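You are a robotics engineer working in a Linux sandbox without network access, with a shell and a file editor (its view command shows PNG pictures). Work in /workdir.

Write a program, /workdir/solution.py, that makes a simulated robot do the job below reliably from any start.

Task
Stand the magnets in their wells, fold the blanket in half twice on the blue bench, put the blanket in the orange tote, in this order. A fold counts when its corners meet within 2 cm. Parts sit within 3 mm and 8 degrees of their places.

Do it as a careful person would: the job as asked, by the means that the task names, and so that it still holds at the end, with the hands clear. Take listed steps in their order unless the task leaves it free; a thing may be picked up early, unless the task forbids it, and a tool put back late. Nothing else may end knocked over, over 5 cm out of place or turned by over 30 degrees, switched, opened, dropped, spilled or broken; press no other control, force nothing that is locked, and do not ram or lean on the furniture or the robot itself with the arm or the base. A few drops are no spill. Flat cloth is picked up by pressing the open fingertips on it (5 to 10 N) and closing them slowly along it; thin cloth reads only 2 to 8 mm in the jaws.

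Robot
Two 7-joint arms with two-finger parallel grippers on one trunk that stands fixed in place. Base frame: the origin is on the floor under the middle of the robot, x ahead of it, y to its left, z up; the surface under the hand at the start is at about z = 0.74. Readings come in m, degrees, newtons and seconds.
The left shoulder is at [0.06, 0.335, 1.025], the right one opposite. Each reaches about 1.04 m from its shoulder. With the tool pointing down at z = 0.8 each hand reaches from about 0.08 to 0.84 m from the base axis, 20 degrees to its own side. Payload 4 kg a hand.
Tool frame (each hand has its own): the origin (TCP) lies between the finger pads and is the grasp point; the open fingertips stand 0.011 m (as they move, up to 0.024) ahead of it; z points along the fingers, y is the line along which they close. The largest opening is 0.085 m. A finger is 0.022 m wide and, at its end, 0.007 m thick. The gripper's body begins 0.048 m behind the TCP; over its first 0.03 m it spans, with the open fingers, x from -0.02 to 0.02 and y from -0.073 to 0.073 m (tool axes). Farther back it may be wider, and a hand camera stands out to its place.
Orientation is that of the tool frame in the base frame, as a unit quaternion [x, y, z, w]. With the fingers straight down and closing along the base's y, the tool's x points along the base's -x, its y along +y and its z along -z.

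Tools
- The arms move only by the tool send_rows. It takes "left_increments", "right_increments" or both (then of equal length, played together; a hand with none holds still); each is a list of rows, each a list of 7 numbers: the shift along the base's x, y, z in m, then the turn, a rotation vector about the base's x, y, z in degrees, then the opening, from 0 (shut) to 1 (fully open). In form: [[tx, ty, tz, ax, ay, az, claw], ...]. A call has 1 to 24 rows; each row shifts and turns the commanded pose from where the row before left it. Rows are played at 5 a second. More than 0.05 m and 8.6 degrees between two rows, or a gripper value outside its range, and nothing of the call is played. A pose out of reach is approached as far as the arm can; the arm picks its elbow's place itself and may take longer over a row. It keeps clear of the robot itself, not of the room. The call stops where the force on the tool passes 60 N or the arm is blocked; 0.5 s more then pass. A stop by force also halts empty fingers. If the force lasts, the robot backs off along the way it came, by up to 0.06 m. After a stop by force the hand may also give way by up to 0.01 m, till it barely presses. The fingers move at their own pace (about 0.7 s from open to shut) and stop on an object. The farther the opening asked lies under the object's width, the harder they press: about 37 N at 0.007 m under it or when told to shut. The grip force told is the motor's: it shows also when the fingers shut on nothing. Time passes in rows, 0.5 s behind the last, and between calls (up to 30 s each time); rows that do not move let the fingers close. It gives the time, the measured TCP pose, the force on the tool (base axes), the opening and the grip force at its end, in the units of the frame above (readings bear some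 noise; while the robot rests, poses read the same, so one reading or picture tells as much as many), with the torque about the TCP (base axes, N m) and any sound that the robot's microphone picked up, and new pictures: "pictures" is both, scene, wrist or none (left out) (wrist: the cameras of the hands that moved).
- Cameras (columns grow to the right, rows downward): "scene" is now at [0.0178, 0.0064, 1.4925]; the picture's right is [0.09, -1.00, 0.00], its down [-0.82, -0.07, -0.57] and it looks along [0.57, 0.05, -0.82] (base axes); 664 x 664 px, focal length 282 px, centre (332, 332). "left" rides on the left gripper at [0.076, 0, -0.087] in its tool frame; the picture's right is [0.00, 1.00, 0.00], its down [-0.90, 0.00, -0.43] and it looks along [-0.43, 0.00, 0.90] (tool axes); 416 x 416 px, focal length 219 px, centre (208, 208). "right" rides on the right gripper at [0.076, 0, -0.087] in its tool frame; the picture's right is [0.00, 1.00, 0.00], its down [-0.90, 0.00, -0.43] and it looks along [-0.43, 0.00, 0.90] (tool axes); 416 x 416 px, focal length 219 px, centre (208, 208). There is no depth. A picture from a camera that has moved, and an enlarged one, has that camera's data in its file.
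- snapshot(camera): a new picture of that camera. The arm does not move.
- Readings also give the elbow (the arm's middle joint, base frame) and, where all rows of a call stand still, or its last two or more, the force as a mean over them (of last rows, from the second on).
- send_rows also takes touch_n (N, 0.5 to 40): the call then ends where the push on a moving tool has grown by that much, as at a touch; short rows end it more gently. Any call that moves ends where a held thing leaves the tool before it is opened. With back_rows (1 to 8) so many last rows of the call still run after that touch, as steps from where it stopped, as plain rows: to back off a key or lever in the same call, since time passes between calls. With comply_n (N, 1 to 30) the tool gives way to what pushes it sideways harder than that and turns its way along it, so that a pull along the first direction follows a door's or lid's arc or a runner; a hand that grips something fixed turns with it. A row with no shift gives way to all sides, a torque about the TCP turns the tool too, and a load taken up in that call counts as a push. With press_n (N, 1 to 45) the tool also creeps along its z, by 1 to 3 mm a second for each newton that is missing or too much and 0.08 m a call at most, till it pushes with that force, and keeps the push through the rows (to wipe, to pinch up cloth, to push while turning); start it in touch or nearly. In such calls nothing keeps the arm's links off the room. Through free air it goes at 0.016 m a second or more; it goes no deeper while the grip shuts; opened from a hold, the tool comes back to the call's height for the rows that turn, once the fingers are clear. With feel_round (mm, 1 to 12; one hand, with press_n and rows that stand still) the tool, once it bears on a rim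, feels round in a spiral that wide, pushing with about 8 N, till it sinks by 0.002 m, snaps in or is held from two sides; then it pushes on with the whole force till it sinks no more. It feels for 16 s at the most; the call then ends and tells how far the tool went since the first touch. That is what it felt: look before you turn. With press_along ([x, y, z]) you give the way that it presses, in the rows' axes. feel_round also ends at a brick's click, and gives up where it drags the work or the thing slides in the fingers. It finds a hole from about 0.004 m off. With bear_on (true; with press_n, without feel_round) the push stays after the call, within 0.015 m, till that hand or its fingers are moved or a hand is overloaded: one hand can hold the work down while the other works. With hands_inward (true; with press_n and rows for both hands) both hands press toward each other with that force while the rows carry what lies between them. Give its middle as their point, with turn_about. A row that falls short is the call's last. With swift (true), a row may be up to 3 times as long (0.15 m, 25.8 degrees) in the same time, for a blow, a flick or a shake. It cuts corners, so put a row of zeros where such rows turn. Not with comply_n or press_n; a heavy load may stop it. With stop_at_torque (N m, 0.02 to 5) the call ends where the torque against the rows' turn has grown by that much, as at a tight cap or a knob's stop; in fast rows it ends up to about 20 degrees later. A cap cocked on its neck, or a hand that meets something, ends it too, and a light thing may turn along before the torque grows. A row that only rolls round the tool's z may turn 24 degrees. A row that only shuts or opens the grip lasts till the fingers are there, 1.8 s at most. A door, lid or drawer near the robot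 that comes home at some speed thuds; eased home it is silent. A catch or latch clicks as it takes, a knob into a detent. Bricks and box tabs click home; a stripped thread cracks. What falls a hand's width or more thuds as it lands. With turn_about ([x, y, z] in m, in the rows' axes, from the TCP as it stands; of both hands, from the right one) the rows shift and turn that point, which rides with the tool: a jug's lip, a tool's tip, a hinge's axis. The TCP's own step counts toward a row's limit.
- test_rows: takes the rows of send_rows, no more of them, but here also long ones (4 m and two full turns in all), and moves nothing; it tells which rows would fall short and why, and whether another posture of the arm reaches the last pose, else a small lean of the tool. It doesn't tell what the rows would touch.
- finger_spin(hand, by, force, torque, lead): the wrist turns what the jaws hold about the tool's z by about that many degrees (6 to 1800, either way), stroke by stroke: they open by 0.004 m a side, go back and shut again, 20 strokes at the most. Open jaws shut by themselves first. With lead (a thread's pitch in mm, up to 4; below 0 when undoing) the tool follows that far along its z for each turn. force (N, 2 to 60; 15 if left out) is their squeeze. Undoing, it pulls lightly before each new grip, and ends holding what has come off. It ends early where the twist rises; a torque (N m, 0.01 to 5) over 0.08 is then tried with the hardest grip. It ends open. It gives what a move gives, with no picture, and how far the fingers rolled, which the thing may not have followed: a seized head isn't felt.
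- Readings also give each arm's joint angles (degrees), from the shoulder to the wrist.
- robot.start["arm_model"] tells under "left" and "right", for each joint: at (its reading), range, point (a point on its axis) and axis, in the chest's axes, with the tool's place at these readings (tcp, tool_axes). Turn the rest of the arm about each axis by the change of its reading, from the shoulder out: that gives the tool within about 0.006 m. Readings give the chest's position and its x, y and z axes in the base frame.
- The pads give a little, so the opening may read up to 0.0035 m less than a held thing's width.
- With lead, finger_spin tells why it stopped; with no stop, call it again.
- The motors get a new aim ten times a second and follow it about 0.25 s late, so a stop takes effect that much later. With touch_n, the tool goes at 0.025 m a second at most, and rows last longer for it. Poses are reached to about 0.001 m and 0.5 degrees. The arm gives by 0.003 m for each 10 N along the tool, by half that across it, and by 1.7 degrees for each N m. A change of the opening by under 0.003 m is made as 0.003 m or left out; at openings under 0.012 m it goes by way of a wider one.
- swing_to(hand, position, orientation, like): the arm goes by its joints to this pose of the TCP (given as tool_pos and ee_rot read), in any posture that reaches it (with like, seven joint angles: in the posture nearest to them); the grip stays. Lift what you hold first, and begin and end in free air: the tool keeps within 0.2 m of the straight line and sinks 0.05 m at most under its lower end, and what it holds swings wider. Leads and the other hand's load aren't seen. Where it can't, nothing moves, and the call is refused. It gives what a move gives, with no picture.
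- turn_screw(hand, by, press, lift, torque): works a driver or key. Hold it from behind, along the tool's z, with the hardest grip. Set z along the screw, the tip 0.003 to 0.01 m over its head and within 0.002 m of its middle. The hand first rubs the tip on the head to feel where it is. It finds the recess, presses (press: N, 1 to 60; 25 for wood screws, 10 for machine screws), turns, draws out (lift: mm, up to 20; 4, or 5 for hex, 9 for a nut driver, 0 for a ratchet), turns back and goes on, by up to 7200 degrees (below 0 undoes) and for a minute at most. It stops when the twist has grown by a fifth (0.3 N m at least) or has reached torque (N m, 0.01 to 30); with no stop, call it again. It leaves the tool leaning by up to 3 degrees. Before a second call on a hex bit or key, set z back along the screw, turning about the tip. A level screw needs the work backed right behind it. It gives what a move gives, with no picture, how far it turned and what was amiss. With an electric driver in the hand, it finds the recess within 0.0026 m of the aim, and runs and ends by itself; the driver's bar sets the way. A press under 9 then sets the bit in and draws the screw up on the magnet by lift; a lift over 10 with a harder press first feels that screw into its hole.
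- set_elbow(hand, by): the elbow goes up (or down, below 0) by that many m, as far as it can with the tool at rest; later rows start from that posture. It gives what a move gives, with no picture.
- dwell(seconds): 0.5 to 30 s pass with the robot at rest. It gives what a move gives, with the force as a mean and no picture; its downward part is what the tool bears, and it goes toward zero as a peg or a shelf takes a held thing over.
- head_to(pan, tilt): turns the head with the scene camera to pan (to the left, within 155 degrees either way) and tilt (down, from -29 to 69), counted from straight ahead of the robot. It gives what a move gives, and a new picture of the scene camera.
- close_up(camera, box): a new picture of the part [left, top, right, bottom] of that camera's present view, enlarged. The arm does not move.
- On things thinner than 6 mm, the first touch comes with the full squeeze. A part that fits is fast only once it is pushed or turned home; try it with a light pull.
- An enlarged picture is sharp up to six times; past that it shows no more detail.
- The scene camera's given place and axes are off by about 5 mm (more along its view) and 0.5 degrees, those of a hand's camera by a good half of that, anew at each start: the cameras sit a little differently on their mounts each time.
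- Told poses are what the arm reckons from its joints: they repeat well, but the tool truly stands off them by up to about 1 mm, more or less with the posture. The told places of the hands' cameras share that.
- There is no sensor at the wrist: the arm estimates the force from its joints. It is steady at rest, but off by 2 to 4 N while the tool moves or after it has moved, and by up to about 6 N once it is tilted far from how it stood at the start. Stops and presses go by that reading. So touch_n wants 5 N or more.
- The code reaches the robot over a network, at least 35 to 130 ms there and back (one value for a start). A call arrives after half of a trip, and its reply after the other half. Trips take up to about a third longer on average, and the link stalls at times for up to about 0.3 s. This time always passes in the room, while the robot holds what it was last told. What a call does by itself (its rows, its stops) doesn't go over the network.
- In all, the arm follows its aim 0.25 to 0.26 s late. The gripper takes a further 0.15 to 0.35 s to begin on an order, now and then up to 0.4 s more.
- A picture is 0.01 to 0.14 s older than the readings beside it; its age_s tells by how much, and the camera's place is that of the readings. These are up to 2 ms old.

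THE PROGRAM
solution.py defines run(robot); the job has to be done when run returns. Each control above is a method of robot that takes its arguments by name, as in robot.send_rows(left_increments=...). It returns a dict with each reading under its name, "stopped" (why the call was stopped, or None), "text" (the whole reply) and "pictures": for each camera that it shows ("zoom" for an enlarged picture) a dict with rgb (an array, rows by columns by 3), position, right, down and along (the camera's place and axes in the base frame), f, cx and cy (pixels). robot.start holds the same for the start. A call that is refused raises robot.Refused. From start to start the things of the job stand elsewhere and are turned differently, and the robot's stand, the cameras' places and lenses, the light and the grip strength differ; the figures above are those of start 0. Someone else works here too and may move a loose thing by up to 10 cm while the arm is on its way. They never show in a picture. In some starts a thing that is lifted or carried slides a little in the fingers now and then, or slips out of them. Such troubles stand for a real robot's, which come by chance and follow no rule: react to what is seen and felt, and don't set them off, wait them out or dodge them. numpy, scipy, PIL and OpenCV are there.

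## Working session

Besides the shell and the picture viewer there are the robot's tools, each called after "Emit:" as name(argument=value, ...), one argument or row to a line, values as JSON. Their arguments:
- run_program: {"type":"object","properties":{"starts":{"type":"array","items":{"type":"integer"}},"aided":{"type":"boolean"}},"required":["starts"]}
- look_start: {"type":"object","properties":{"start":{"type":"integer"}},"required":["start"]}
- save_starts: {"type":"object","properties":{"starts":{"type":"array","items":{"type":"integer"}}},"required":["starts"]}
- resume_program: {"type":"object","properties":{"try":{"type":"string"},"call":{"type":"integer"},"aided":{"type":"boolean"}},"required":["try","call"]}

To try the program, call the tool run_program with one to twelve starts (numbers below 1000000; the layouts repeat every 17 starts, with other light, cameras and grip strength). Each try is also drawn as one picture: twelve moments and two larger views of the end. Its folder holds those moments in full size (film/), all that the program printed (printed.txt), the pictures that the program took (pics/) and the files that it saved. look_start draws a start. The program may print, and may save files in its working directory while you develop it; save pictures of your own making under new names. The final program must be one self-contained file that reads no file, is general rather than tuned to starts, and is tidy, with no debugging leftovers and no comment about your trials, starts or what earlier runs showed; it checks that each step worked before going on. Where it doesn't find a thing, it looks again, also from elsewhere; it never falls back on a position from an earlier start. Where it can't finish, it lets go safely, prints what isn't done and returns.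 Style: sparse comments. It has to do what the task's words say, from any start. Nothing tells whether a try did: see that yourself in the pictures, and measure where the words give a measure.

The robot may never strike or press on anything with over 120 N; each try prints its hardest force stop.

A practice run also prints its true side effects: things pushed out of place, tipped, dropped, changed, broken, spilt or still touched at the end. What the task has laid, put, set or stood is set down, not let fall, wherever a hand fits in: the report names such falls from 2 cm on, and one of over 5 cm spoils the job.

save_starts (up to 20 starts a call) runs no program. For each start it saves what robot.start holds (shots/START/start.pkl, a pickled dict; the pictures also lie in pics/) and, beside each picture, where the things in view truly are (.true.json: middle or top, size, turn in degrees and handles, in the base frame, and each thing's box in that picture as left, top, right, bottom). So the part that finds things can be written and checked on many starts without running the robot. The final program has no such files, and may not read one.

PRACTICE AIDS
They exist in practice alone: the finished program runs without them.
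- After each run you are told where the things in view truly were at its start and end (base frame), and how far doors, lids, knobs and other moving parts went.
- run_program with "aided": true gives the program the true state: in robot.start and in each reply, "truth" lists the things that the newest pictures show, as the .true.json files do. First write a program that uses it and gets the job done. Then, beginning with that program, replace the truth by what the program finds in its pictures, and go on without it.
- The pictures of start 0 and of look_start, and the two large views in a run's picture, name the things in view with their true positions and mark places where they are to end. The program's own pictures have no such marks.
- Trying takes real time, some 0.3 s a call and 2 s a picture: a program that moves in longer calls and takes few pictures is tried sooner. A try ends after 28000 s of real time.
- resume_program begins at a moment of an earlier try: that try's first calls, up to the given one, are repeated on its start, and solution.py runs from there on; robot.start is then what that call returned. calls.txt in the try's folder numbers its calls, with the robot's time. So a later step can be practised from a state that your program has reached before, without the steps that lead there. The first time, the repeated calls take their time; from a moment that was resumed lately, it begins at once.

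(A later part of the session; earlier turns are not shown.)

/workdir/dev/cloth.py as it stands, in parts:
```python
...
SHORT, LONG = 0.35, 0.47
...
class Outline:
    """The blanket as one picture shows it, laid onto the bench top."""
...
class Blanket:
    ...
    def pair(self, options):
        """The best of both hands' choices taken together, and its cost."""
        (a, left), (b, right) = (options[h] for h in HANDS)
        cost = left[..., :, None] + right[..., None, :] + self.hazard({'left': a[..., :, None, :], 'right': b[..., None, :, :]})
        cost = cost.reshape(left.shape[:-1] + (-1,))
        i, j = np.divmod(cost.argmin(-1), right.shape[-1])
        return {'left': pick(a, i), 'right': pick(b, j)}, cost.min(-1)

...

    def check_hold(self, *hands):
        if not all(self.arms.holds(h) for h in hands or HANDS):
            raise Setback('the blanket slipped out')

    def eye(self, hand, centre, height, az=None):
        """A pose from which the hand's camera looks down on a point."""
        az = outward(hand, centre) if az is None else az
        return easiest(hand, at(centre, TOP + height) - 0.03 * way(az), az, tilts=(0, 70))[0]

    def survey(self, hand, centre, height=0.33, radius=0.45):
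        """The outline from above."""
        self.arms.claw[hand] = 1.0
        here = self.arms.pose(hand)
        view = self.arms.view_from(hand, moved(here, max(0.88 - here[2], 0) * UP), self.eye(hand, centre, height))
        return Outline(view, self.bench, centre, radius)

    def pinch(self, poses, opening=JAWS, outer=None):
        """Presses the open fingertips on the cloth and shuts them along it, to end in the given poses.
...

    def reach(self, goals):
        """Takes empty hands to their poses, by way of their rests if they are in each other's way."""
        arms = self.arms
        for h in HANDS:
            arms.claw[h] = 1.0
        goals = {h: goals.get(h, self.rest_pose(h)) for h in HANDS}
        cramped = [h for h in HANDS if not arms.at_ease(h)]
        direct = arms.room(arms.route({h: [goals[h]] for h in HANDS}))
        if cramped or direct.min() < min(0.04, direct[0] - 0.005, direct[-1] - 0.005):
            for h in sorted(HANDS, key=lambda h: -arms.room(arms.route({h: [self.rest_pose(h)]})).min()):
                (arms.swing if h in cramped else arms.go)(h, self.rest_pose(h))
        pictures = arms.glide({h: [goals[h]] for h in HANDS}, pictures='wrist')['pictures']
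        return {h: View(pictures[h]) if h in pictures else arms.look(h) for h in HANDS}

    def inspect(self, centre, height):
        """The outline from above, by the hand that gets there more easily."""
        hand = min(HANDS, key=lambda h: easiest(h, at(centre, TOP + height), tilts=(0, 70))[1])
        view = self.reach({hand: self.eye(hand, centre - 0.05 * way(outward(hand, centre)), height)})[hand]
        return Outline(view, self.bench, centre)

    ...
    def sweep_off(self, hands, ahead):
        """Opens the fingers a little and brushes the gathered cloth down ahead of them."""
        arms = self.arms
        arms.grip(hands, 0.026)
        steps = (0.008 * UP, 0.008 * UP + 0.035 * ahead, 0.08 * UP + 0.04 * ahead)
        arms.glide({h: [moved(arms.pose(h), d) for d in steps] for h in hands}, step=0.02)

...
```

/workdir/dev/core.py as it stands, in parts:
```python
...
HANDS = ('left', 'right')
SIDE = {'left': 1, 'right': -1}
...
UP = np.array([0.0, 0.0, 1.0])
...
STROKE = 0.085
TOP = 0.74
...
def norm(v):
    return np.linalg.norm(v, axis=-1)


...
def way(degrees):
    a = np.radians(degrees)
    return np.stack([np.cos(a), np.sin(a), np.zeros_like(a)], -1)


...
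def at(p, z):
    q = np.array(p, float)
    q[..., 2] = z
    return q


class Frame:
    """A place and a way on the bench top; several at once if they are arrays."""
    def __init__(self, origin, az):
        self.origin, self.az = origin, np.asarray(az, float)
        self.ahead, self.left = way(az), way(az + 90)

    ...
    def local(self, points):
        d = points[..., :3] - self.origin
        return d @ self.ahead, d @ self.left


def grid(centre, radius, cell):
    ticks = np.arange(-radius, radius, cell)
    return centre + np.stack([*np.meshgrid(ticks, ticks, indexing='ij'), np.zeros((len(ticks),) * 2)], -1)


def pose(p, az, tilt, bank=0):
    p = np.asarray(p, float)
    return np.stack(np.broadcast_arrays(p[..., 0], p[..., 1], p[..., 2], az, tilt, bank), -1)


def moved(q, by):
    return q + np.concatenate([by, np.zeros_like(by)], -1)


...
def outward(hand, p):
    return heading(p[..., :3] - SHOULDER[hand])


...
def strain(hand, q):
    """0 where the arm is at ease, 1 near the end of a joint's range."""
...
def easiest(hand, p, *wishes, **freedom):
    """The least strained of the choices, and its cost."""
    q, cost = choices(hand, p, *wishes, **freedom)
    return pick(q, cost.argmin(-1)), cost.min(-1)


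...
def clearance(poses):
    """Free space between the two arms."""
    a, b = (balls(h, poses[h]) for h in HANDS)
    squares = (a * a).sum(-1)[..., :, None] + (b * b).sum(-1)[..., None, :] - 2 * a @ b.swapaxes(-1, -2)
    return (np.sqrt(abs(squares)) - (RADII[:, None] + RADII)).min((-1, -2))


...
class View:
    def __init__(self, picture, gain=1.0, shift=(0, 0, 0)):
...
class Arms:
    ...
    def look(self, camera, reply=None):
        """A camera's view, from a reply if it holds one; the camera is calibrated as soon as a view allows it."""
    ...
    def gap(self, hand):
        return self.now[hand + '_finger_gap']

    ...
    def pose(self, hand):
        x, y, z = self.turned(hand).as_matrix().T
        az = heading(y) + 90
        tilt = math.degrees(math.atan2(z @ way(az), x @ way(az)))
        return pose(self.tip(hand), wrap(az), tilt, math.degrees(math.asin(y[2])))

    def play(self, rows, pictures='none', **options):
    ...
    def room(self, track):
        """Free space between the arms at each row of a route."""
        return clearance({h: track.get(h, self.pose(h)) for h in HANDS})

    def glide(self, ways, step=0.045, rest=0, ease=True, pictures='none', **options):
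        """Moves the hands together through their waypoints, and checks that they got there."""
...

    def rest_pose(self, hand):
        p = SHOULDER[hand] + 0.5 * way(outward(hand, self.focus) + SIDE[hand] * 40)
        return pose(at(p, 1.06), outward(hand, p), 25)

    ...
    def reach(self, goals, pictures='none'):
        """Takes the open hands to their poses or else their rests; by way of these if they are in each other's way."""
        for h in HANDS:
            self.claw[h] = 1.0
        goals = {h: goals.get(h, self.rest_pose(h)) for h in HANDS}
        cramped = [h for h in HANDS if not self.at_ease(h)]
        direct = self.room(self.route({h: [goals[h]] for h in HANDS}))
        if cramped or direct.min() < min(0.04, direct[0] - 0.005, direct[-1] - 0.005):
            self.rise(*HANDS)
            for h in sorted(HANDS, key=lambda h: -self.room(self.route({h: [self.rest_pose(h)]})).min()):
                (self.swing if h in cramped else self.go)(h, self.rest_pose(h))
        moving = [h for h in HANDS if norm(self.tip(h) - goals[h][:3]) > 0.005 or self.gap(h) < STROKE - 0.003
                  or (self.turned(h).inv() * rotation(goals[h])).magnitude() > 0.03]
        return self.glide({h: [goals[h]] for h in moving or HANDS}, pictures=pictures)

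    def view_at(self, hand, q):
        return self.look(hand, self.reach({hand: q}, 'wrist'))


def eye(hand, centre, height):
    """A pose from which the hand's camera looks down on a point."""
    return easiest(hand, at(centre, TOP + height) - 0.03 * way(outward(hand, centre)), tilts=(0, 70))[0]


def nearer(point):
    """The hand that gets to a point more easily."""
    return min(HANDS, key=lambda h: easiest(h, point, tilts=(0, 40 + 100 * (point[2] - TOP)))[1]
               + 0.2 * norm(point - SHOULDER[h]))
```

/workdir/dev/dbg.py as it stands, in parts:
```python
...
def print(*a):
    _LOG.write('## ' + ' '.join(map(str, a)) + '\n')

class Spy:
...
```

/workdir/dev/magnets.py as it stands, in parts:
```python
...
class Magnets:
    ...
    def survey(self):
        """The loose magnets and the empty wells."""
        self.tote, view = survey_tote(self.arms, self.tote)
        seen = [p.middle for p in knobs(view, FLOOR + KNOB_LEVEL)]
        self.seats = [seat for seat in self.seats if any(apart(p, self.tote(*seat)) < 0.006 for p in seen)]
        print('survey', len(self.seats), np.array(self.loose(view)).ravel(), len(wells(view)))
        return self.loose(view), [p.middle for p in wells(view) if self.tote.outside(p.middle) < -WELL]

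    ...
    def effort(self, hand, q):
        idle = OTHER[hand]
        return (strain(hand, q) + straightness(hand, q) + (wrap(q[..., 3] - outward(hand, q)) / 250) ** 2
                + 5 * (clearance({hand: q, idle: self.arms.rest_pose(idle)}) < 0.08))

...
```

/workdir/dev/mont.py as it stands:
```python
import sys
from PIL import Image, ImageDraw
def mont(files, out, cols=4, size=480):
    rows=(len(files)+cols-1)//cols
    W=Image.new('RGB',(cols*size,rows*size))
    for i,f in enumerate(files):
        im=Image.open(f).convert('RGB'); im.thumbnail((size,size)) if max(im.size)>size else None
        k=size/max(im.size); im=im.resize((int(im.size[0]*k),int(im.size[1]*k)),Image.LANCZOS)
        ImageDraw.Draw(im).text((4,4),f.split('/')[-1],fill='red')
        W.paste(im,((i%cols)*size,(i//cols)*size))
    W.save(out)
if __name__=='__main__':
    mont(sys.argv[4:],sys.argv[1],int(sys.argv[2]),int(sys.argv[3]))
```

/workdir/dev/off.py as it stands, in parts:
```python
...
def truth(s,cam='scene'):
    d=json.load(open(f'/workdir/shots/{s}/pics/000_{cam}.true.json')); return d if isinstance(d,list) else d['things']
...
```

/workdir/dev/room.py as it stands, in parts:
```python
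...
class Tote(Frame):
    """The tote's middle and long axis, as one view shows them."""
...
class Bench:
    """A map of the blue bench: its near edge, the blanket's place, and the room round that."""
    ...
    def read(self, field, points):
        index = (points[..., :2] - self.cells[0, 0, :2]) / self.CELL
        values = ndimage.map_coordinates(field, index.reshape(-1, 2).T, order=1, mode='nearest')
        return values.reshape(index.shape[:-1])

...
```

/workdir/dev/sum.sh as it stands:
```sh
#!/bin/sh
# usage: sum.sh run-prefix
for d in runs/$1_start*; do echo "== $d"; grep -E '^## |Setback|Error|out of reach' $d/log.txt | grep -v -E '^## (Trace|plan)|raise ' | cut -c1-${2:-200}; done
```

View /workdir/v/a.png

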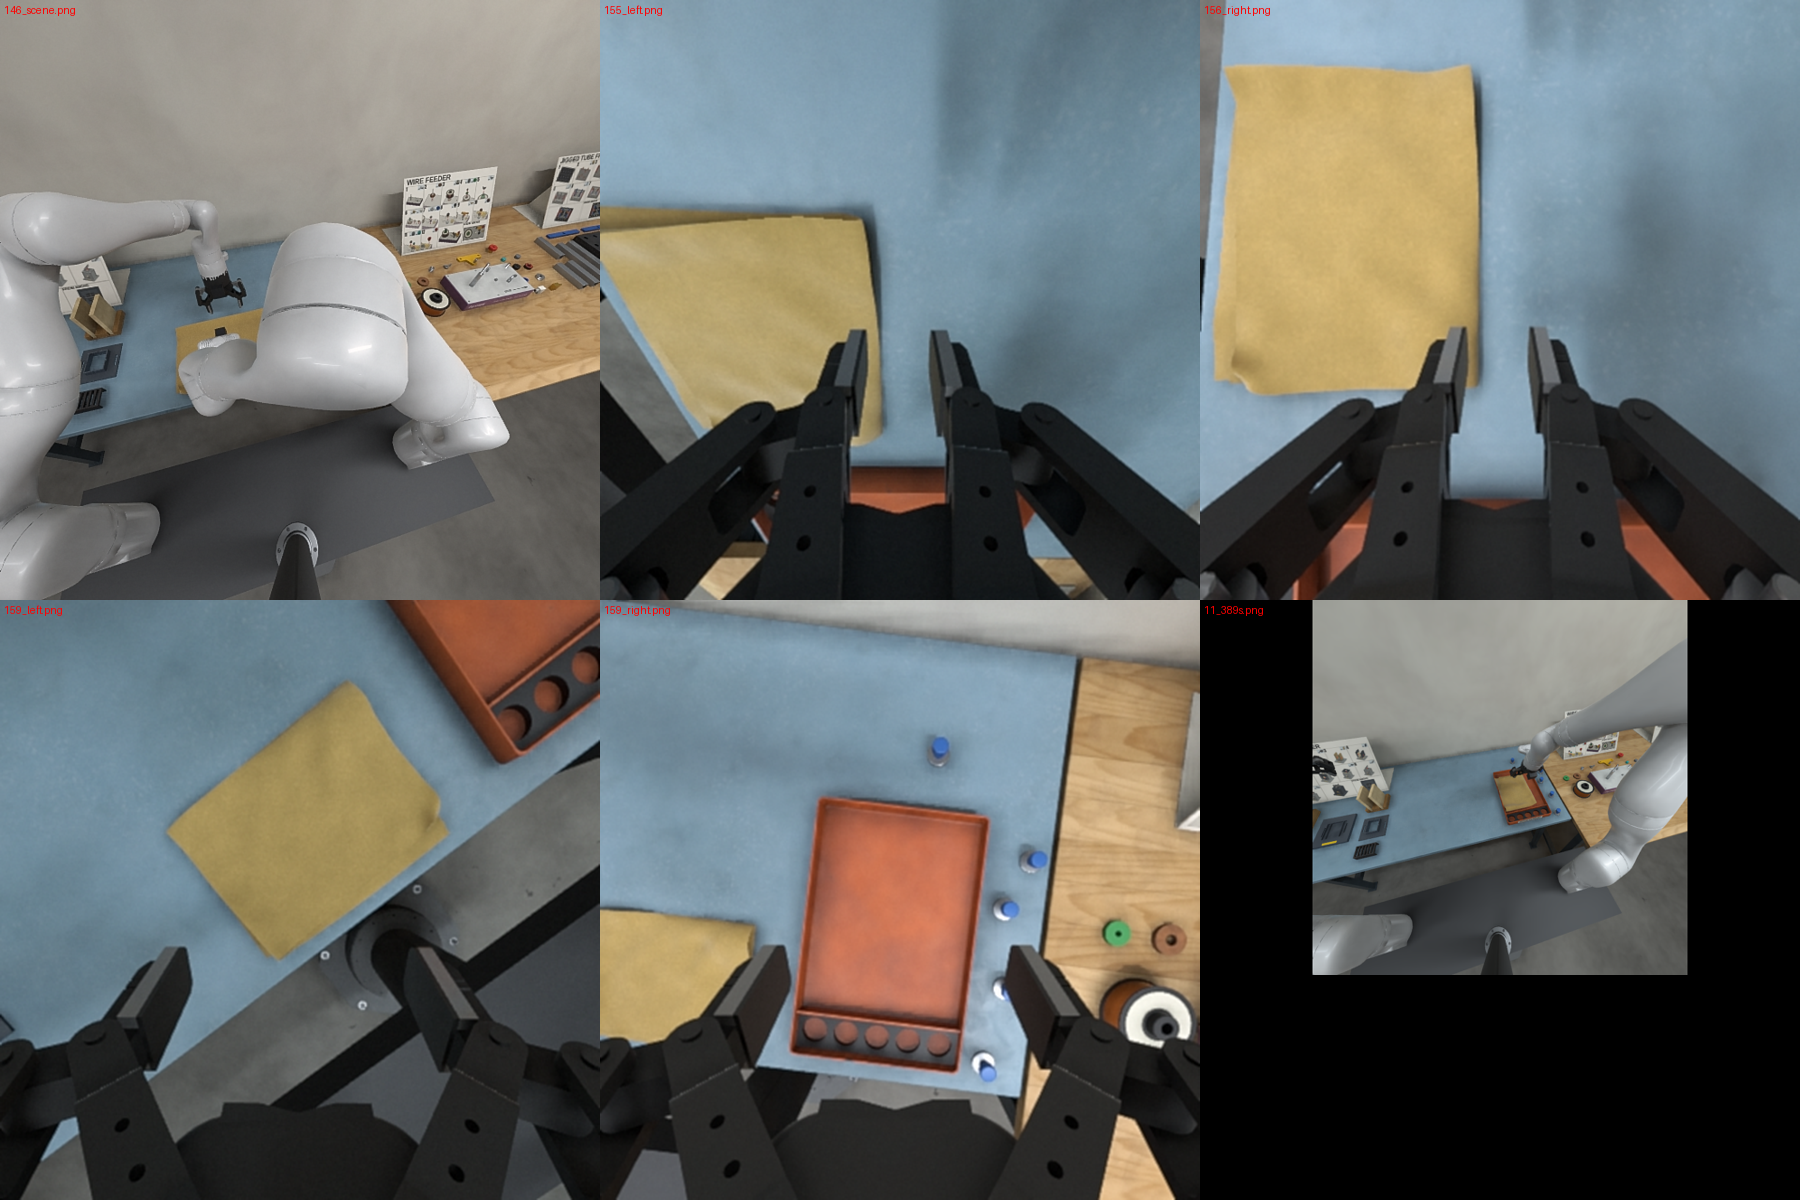

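```bash
cd /workdir && cp dev/cloth.py dev/cloth_v4.py && python3 - <<'EOF'
import re
s=open('dev/cloth.py').read()
# drop duplicates now in core
a=s.index("    def rest_pose(self, hand):"); b=s.index("    def check_hold")
s=s[:a]+s[b:]
a=s.index("    def eye(self, hand, centre, height, az=None):"); b=s.index("    def survey(self, hand, centre")
s=s[:a]+s[b:]
a=s.index("    def reach(self, goals):"); b=s.index("    def inspect(")
s=s[:a]+s[b:]
s=s.replace("self.rest_pose(","self.arms.rest_pose(").replace("self.eye(","eye(").replace("self.reach(","self.arms.reach(")
s=s.replace("""        hand = min(HANDS, key=lambda h: easiest(h, at(centre, TOP + height), tilts=(0, 70))[1])
        view = self.arms.reach({hand: eye(hand, centre - 0.05 * way(outward(hand, centre)), height)})[hand]
""","""        hand = nearer(at(centre, TOP + height))
        view = self.arms.view_at(hand, eye(hand, centre - 0.05 * way(outward(hand, centre)), height))
""")
s=s.replace("""        views = self.arms.reach(hover)
        corners, flat = self.corners({h: Outline(views[h], self.bench, f.origin) for h in HANDS}, f)""","""        reply = self.arms.reach(hover, 'wrist')
        corners, flat = self.corners({h: Outline(self.arms.look(h, reply), self.bench, f.origin) for h in HANDS}, f)""")
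open('dev/cloth.py','w').write(s)
EOF
cat > dev/resume.py <<'EOF'


def resumed(robot, centre=(0.52, -0.265), az=0.0, claw=1.0):
    arms = Arms.__new__(Arms); arms.robot = robot; arms.now = robot.start; arms.claw = {h: claw for h in HANDS}; arms.gain = {}; arms.shift = {}
    tote = Tote.__new__(Tote); Frame.__init__(tote, np.array([*centre, TOP]), az); tote.length, tote.width = 0.345, 0.228
    bench = Bench.__new__(Bench); bench.tote = tote
    bench.cells = cells = grid(tote(0.1, 0.4), Bench.RADIUS, Bench.CELL)
    u, v = tote.local(cells)
    bench.space = np.minimum.reduce([u + 0.21, 0.42 - u, v + 0.21, 0.71 - v]); bench.clutter = np.maximum(0.71 - v, 0)
    bench.heap = tote(0.05, 0.42); bench.front = Frame(tote(-0.21, 0.3), az); bench.ahead = bench.front.ahead
    spots = cells[::3, ::3].reshape(-1, 3)
    bench.spots = spots[(bench.room(spots) > 0.012) & (norm(spots - bench.heap) < 0.55)]
    bench.middle = bench.spots[bench.room(bench.spots).argmax()]
    arms.focus = bench.middle
    return arms, bench

mm = lambda x: np.round(1000 * np.array(x)).astype(int).tolist()
def state(robot, arms, name, g):
    c = robot.corners(); d = c - c.mean(0)
    print(name, mm(np.c_[d @ g.ahead, d @ g.left, d[:, 2]]), 'worst', mm(max(norm(p - q) for p in c for q in c)), 'mid', mm(c.mean(0)), [arms.gap(h) for h in HANDS], robot.truth['blanket']['top_z'], robot.truth['blanket']['lies_open'])
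EOF
cat > build.sh <<'EOF'
#!/bin/sh
cat dev/core.py dev/room.py dev/magnets.py dev/cloth.py dev/dbg.py dev/resume.py ${1:-dev/t1.py} > solution.py && python3 -m py_compile solution.py
EOF
cat var.sh
cat > dev/t14.py <<'EOF'

def run(robot):
    robot = Spy(robot)
    try:
        arms, bench = resumed(robot)
        arms.look('scene')
        b = Blanket.__new__(Blanket); b.arms, b.bench = arms, bench
        O = dict(bite=0.042, inset=0.028, opening=0.05, tilts=(25, -10), outer=False, sign=-1, release='spread')
        O.update(KKK); print(O)
        start = Frame(np.array([0.33 + O['bite'], 0.045, TOP]), 0.0)
        w = LONG / 4 - O['inset']
        grips = {h: pose(start(0, SIDE[h] * w), -90, t) for h, t in zip(HANDS, O['tilts'])}
        print('clear', clearance(grips))
        arms.reach({h: moved(q, 0.06 * UP) for h, q in grips.items()})
        state(robot, arms, 'START', start)
        b.pinch(grips, O['opening'], outer={h: -start.ahead for h in HANDS} if O['outer'] else None)
        state(robot, arms, 'PINCH', start)
        arms.look('right')
        length = SHORT / 2
        hang = length - O['bite'] - (0 if O['outer'] else O['opening'] / 2)
        f = Frame(np.array([0.5475, -0.265, TOP + 0.006]), 90.0)
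        sign = O['sign']
        global GATHER
        GATHER = length - hang
        track = [b.pair(o)[0] for o in b.track(start, grips, f, sign, length, False)]
        print('strain', [[round(float(strain(h, p[h])), 2) for p in track] for h in HANDS], track[-1])
        arms.glide({h: [p[h] for p in track[:4]] for h in HANDS}, step=0.04, rest=3, pictures='scene')
        state(robot, arms, 'HANG', f)
        arms.glide({h: [p[h] for p in track[4:]] for h in HANDS}, step=0.028, pictures='wrist')
        state(robot, arms, 'LAID', f)
        if O['release'] == 'spread':
            opening = O['opening']
            share = np.r_[0, 0, 0, np.linspace(0.28, 1, 7), 1]
            steps = np.diff(np.r_[0, share])[:, None] * opening / 2 * sign * f.ahead
            arms.play({h: np.c_[steps, np.zeros_like(steps), share * opening / STROKE] for h in HANDS}, press_n=5, press_along=[0, 0, -1])
            for h in HANDS: arms.claw[h] = opening / STROKE
            state(robot, arms, 'OPEN', f)
            arms.glide({h: [moved(arms.pose(h), 0.1 * UP)] for h in HANDS}, step=0.025)
        else:
            b.sweep_off(HANDS, sign * f.ahead)
        state(robot, arms, 'FREE', f)
        arms.view_at('right', eye('right', f.origin - [0.04, 0, 0], 0.16))
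    except Exception:
        print(_tb.format_exc())
        arms.look('scene')
EOF
./var.sh dev/t14.py "dict(sign=1)" && grep -n "O.update" solution.py
```

```text
#!/bin/sh
sed "s/KKK/$2/" $1 > /tmp/var.py && ./build.sh /tmp/var.py; date
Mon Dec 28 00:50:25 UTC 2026
1435:        O.update(dict(sign=1)); print(O)
```

Emit:
resume_program(
  try="033_start1",
  call=122,
  aided=true,
)

```text
start 1: the program ran to its end; ended at 396 s after 11 calls; force stops 0; side effects: none; picture: runs/041_start1/film.png
truly, at the start (base frame, m): magnet middle [0.575, -0.422, 0.757], turned 58.0 degrees; magnet middle [0.352, -0.42, 0.757], turned 84.0 degrees; magnet middle [0.464, -0.437, 0.757], turned -59.0 degrees; magnet middle [0.646, -0.451, 0.757], turned -143.0 degrees; magnet middle [0.78, -0.303, 0.757], turned -150.0 degrees; blanket middle [0.621, 0.149, 0.76], its own corners [[0.463, 0.176, 0.741], [0.582, 0.106, 0.741], [0.682, 0.225, 0.746], [0.626, 0.102, 0.741]], 23% lying open; blue bench top [0.625, 0.234, 0.74], turned 90.0 degrees; orange tote top [0.548, -0.265, 0.744], turned -90.0 degrees; spool washer middle [0.56, -0.585, 0.745], turned -90.0 degrees; small wire spool middle [0.45, -0.628, 0.769], turned -90.0 degrees; tote middle [0.52, -0.265, 0.756], turned -90.0 degrees; brake disc middle [0.56, -0.66, 0.745], turned -90.0 degrees; brake spring middle [0.61, -0.725, 0.75], turned -90.0 degrees; wing nut middle [0.61, -0.795, 0.75], turned -90.0 degrees
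truly, at the end (base frame, m): magnet middle [0.575, -0.422, 0.757], turned 58.0 degrees; magnet middle [0.352, -0.42, 0.757], turned 84.0 degrees; magnet middle [0.464, -0.437, 0.757], turned -59.0 degrees; magnet middle [0.646, -0.451, 0.757], turned -143.0 degrees; magnet middle [0.78, -0.303, 0.757], turned -150.0 degrees; blanket middle [0.523, -0.259, 0.753], its own corners [[0.434, -0.285, 0.745], [0.661, -0.248, 0.759], [0.653, -0.277, 0.76], [0.437, -0.31, 0.745]], 21% lying open; blue bench top [0.625, 0.234, 0.74], turned 90.0 degrees; orange tote top [0.548, -0.265, 0.744], turned -90.0 degrees; tote middle [0.52, -0.265, 0.756], turned -90.0 degrees; firebrick liner middle [0.64, 0.526, 0.803], turned -90.0 degrees; firebrick liner middle [0.64, 0.474, 0.803], turned -90.0 degrees; flue top middle [0.5, 0.497, 0.75], turned -90.0 degrees; liner comb middle [0.64, 0.5, 0.752], turned -90.0 degrees; fire grate middle [0.38, 0.5, 0.752], turned 0.0 degrees; spool washer middle [0.56, -0.585, 0.745], turned -90.0 degrees; burner foot plate middle [0.525, 0.675, 0.746], turned -90.0 degrees
```

```bash
cd /workdir; sh dev/sum.sh 041 260; python3 dev/mont.py v/a.png 3 520 $(ls runs/041_start1/pics/*.png | tail -6)
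```

```text
== runs/041_start1
## {'bite': 0.042, 'inset': 0.028, 'opening': 0.05, 'tilts': (25, -10), 'outer': False, 'sign': 1, 'release': 'spread'}
## clear 0.050185706877515016
## START [[-2, -2, -2], [13, 0, 2], [-11, 1, 1], [-2, 0, 0]] worst 24 mid [334, -70, 743] [0.0847, 0.0853] 0.762 0.27
## PINCH [[-8, 0, -9], [18, 1, 23], [-1, -1, -6], [-8, 0, -7]] worst 41 mid [352, -72, 750] [0.0048, 0.0041] 0.783 0.23
## strain [[0.03, 0.0, 0.0, 0.27, 0.0, 0.0, 0.0], [0.0, 0.0, 0.0, 0.0, 0.0, 0.0, 0.02]] {'left': array([ 0.458 , -0.2445,  0.758 ,  0.    , 30.    , 15.    ]), 'right': array([  0.637 ,  -0.2445,   0.758 ,   0.    , -10.    ,   0.    ])}
## HANG [[53, 110, -59], [-42, -106, 81], [-41, -110, 39], [29, 104, -60]] worst 274 mid [556, -389, 805] [0.0044, 0.0041] 0.896 0.24
## LAID [[-26, 109, -9], [49, -106, 12], [26, -106, 4], [-49, 101, -9]] worst 230 mid [558, -299, 754] [0.0051, 0.0041] 0.781 0.19
## OPEN [[-7, 113, -6], [34, -117, 3], [3, -107, 9], [-31, 110, -6]] worst 236 mid [547, -280, 751] [0.0503, 0.0496] 0.782 0.21
## FREE [[-5, 112, -7], [32, -115, 7], [3, -107, 8], [-30, 109, -7]] worst 233 mid [546, -280, 752] [0.05, 0.0496] 0.782 0.21
## shift right None [0.9914 1.     0.9893]
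```

View /workdir/v/a.png

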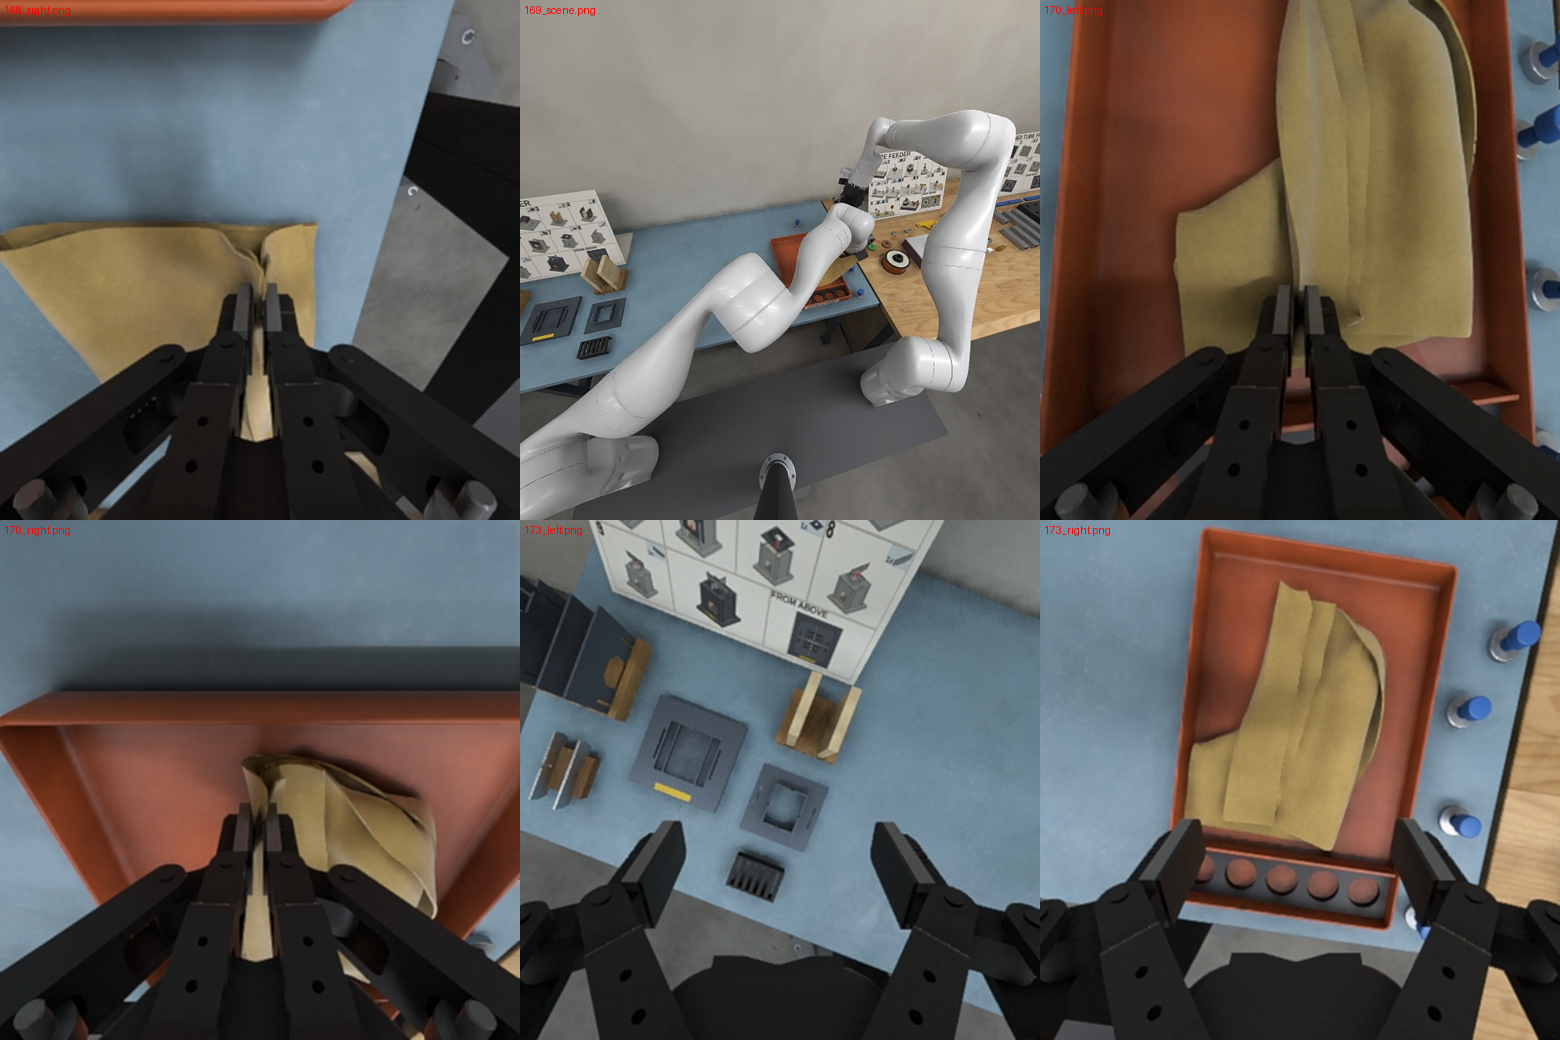

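```bash
cd /workdir && ./var.sh dev/t14.py "dict(sign=1, outer=True, bite=0.038, opening=0.052)"
```

```text
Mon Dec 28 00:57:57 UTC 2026
```

Emit:
resume_program(
  try="033_start1",
  call=122,
  aided=true,
)

```text
start 1: the program ran to its end; ended at 396 s after 14 calls; force stops 0; side effects: none; picture: runs/042_start1/film.png
truly, at the start (base frame, m): magnet middle [0.575, -0.422, 0.757], turned 58.0 degrees; magnet middle [0.352, -0.42, 0.757], turned 84.0 degrees; magnet middle [0.464, -0.437, 0.757], turned -59.0 degrees; magnet middle [0.646, -0.451, 0.757], turned -143.0 degrees; magnet middle [0.78, -0.303, 0.757], turned -150.0 degrees; blanket middle [0.621, 0.149, 0.76], its own corners [[0.463, 0.176, 0.741], [0.582, 0.106, 0.741], [0.682, 0.225, 0.746], [0.626, 0.102, 0.741]], 23% lying open; blue bench top [0.625, 0.234, 0.74], turned 90.0 degrees; orange tote top [0.548, -0.265, 0.744], turned -90.0 degrees; spool washer middle [0.56, -0.585, 0.745], turned -90.0 degrees; small wire spool middle [0.45, -0.628, 0.769], turned -90.0 degrees; tote middle [0.52, -0.265, 0.756], turned -90.0 degrees; brake disc middle [0.56, -0.66, 0.745], turned -90.0 degrees; brake spring middle [0.61, -0.725, 0.75], turned -90.0 degrees; wing nut middle [0.61, -0.795, 0.75], turned -90.0 degrees
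truly, at the end (base frame, m): magnet middle [0.575, -0.422, 0.757], turned 58.0 degrees; magnet middle [0.352, -0.42, 0.757], turned 84.0 degrees; magnet middle [0.464, -0.437, 0.757], turned -59.0 degrees; magnet middle [0.646, -0.451, 0.757], turned -143.0 degrees; magnet middle [0.78, -0.303, 0.757], turned -150.0 degrees; blanket middle [0.527, -0.252, 0.753], its own corners [[0.429, -0.292, 0.745], [0.656, -0.184, 0.757], [0.656, -0.181, 0.763], [0.431, -0.311, 0.745]], 22% lying open; blue bench top [0.625, 0.234, 0.74], turned 90.0 degrees; orange tote top [0.548, -0.263, 0.744], turned -90.0 degrees; tote middle [0.52, -0.263, 0.756], turned -90.0 degrees; firebrick liner middle [0.64, 0.526, 0.803], turned -90.0 degrees; firebrick liner middle [0.64, 0.474, 0.803], turned -90.0 degrees; flue top middle [0.5, 0.497, 0.75], turned -90.0 degrees; liner comb middle [0.64, 0.5, 0.752], turned -90.0 degrees; fire grate middle [0.38, 0.5, 0.752], turned 0.0 degrees; spool washer middle [0.56, -0.585, 0.745], turned -90.0 degrees; burner foot plate middle [0.525, 0.675, 0.746], turned -90.0 degrees
```

```bash
cd /workdir; sh dev/sum.sh 042 260; python3 dev/mont.py v/a.png 3 480 $(ls runs/042_start1/pics/*.png | tail -6)
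```

```text
== runs/042_start1
## {'bite': 0.038, 'inset': 0.028, 'opening': 0.052, 'tilts': (25, -10), 'outer': True, 'sign': 1, 'release': 'spread'}
## clear 0.05018570687751703
## START [[-2, -2, -2], [13, 0, 2], [-11, 1, 1], [-2, 0, 0]] worst 24 mid [334, -70, 743] [0.0847, 0.0853] 0.762 0.27
## PINCH [[-12, -5, -13], [8, 4, 16], [16, 5, 9], [-13, -3, -11]] worst 37 mid [349, -67, 754] [0.0116, 0.0037] 0.787 0.26
## strain [[0.02, 0.0, 0.0, 0.34, 0.0, 0.0, 0.0], [0.0, 0.0, 0.0, 0.01, 0.0, 0.03, 0.0]] {'left': array([ 0.458 , -0.2155,  0.758 ,  0.    , 40.    ,  0.    ]), 'right': array([ 0.637 , -0.2155,  0.758 ,  0.    ,  0.    ,  0.    ])}
## HANG [[55, 113, -83], [-51, -113, 88], [-40, -109, 79], [36, 110, -84]] worst 302 mid [545, -384, 828] [0.0037, 0.0037] 0.932 0.23
## LAID [[-43, 111, -10], [48, -110, 14], [56, -107, 4], [-62, 107, -10]] worst 245 mid [548, -273, 755] [0.0044, 0.0037] 0.786 0.21
## OPEN [[-49, 114, -8], [58, -112, 4], [61, -113, 11], [-70, 111, -8]] worst 260 mid [543, -244, 753] [0.052, 0.0517] 0.784 0.22
## FREE [[-50, 114, -8], [58, -113, 4], [61, -113, 10], [-69, 112, -8]] worst 260 mid [543, -242, 753] [0.052, 0.0517] 0.784 0.22
## shift right None [0.9938 1.     0.9885]
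```

View /workdir/v/a.png

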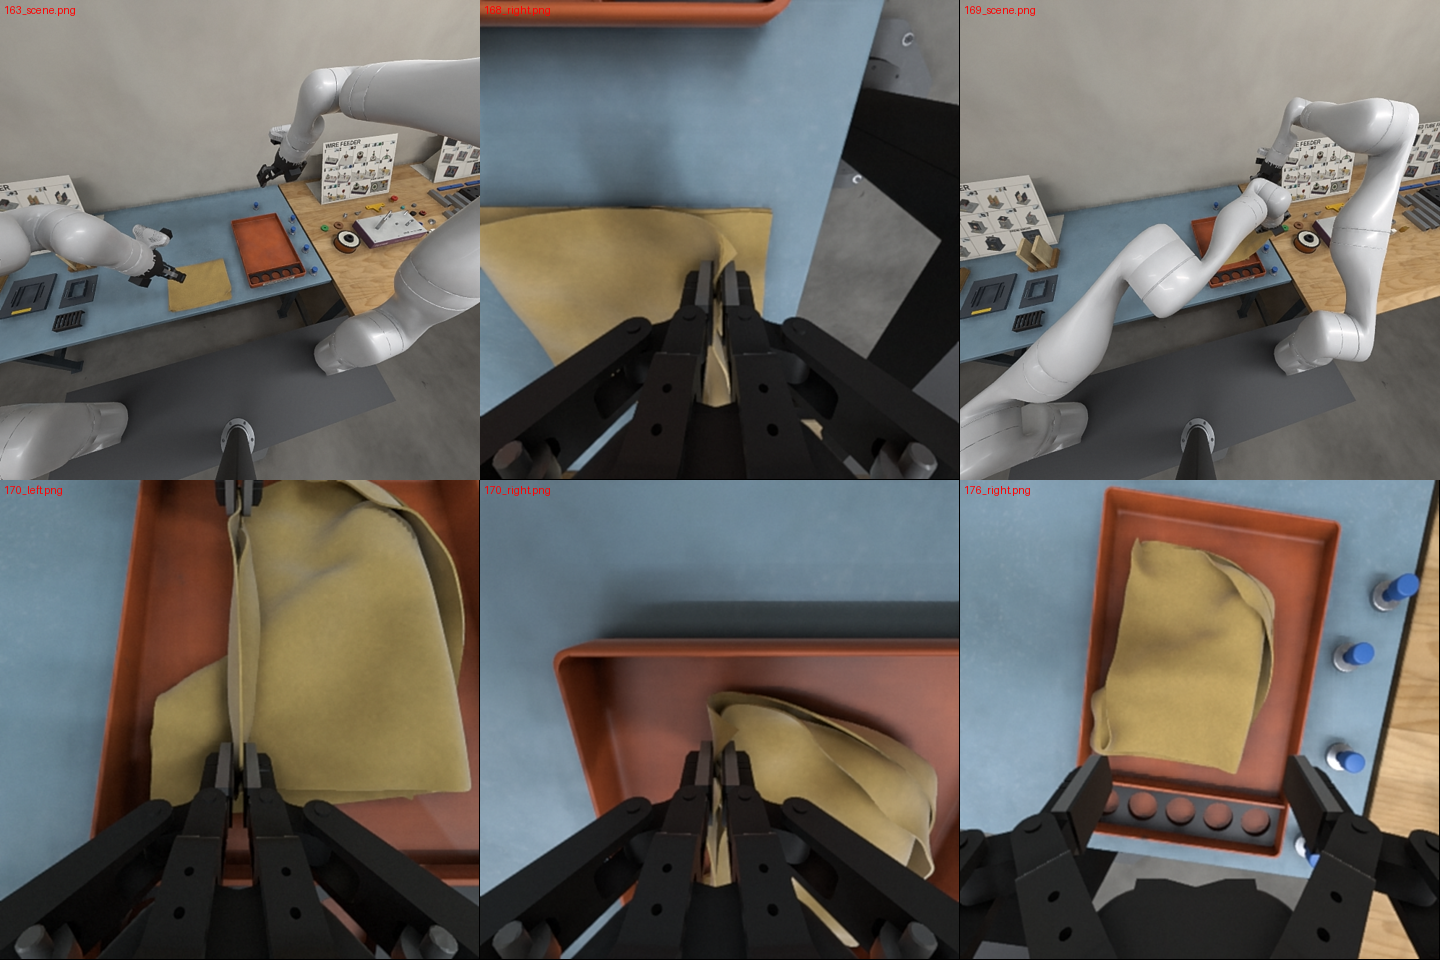

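```bash
cd /workdir && for r in 022 023 025 026 028 029 030 031 032; do sh dev/sum.sh $r 200 | grep -v corners; done; python3 dev/mont.py v/a.png 4 400 $(ls runs/034_start1/pics/*.png | tail -7) runs/035_start1/pics/$(ls runs/035_start1/pics | grep right.png | tail -1)
```

```text
== runs/022_start1
## stage 0.160141505673024
## laying 0.6232605775310496 [0.59 0.12 0.74] -6.172791703280339 1
## size [np.float64(0.4194609455077804), np.float64(0.37876214062356284)] [0.352 0.339] 0.8734924012158055
## crease [0.549 0.128 0.74 ] -5.887580376283584 0.34386573410270144
## laying 0.29537684565448397 [0.545 0.135 0.74 ] -5.887580376283584 -1
## size [np.float64(0.3539298652875972), np.float64(0.3396563871059483)] [0.247 0.245] 1.0639969604863224
## crease [0.558 0.135 0.74 ] -99.54684194743726 0.24530019057361396
## laying 0.17290744816936837 [0.5  0.12 0.74] -92.04684194743726 1
## size [np.float64(0.15612279202536747), np.float64(0.1665860031044474)] [0.283 0.25 ] 1.234066869300912
== runs/023_start1
## stage 0.06438118424413408
## laying 0.6912969905455691 [0.59  0.075 0.74 ] -1.8442387780665257 1
## size [np.float64(0.4178811667753145), np.float64(0.4427109699380974)] [0.343 0.327] 0.8891534954407296
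## crease [0.563 0.095 0.74 ] 2.9748305514124223 0.33127115174506855
## laying 0.8118950340362696 [0.59 0.09 0.74] -12.025169448587578 1
## size [np.float64(0.34181826323524267), np.float64(0.33832340888580276)] [0.225 0.231] 0.9699483282674775
## crease [0.574 0.088 0.74 ] -105.51039024626942 0.22723545531016076
## laying 0.754563332197407 [0.56 0.18 0.74] -68.01039024626942 1
## size [np.float64(0.1666491962596763), np.float64(0.17677702616920093)] [0.243 0.235] 1.0694954407294834
== runs/025_start1
== runs/026_start1
## PINCH 0.05 8 8 free [array([1.3 , 0.09]), array([ 1.8 , -0.24])] pressed [array([ 6.4 , -0.07]), array([ 3.  , -0.26])] gather(far,near) {'left': array([13., 23.]), 'right': array([19., 23.])} gaps
##   after [0.43  0.442] 0.757
## PINCH 0.05 10 8 free [array([1.3 , 0.15]), array([ 1.2, -0.5])] pressed [array([7.6 , 0.12]), array([ 7.8 , -0.35])] gather(far,near) {'left': array([14.,  2.]), 'right': array([10., 20.])} gaps [0
##   after [0.415 0.429] 0.765
## PINCH 0.06 10 8 free [array([0.  , 0.07]), array([ 0.2, -0.3])] pressed [array([9.2 , 0.35]), array([ 8.3 , -0.57])] gather(far,near) {'left': array([1., 4.]), 'right': array([ 2., -1.])} gaps [0.0
##   after [0.441 0.399] 0.76
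## PINCH 0.04 10 6 free [array([1.  , 0.13]), array([ 0.6 , -0.26])] pressed [array([9.7 , 0.33]), array([ 9.  , -0.32])] gather(far,near) {'left': array([15., 16.]), 'right': array([14., -8.])} gaps 
##   after [0.428 0.417] 0.758
## PINCH 0.05 10 4 free [array([ 1., -0.]), array([ 2.6 , -0.53])] pressed [array([10.1 ,  0.14]), array([ 7.1 , -0.36])] gather(far,near) {'left': array([15., 13.]), 'right': array([18.,  9.])} gaps 
##   after [0.42  0.436] 0.764
## PINCH 0.07 10 10 free [array([2.6 , 0.13]), array([ 1.1 , -0.29])] pressed [array([6.4 , 0.31]), array([ 8.2 , -0.23])] gather(far,near) {'left': array([24., 38.]), 'right': array([26., 16.])} gaps
##   after [0.378 0.405] 0.763
## PINCH 0.06 10 5 free [array([1.2 , 0.06]), array([ 0.1, -0.4])] pressed [array([7.4 , 0.24]), array([ 8.1 , -0.49])] gather(far,near) {'left': array([17.,  9.]), 'right': array([26., 10.])} gaps [0
##   after [0.378 0.389] 0.762
## PINCH 0.045 10 8 free [array([0.1 , 0.04]), array([ 1. , -0.2])] pressed [array([10.4 ,  0.06]), array([ 9.1 , -0.47])] gather(far,near) {'left': array([25.,  7.]), 'right': array([19.,  2.])} gaps
##   after [0.374 0.355] 0.771
== runs/028_start1
## {'opening': 0.065, 'inset': 0.028, 'aim': 0.0, 'tilts': (0, 25)}
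## clear 0.02639278246816569
## BEFORE [[-5, 1], [7, -6]]
## PINCH (ahead half longer, lateral) [[3, 16], [14, 5]] [0.0112, 0.0044]
## HANG [[5, 31, 1], [5, 3, 16]] [0.0037, 0.0044]
== runs/029_start1
## {'opening': 0.065, 'inset': 0.028, 'aim': 0.005, 'tilts': (0, 25)}
## clear 0.0263927824681658
## BEFORE [[-15, 1], [-3, -6]]
## PINCH (ahead half longer, lateral) [[-27, -1], [-10, -9]] [0.0031, 0.0133]
## HANG [[0, 43, 114], [-19, -24, 22]] [0.0031, 0.0112]
== runs/030_start1
## {'opening': 0.065, 'inset': 0.028, 'aim': -0.005, 'tilts': (0, 25)}
## clear 0.0263927824681658
## BEFORE [[5, 1], [17, -6]]
## PINCH (ahead half longer, lateral) [[2, -12], [19, -18]] [0.0037, 0.0129]
## HANG [[0, -76, 70], [23, -19, 14]] [0.0037, 0.0129]
== runs/031_start1
## {'opening': 0.085, 'inset': 0.028, 'aim': 0.0, 'tilts': (0, 25)}
## clear 0.02639278246816569
## BEFORE [[-5, 1], [7, -6]]
## PINCH (ahead half longer, lateral) [[0, 4], [14, -4]] [0.0037, 0.0037]
## HANG [[10, 10, 1], [10, -12, 19]] [0.0037, 0.0037]
== runs/032_start1
## {'opening': 0.05, 'inset': 0.028, 'aim': 0.0, 'tilts': (0, 25)}
## clear 0.02639278246816569
## BEFORE [[-5, 1], [7, -6]]
## PINCH (ahead half longer, lateral) [[-4, -3], [10, -9]] [0.0024, 0.0041]
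## HANG [[-4, 0, 4], [8, -11, 23]] [0.0024, 0.0041]
```

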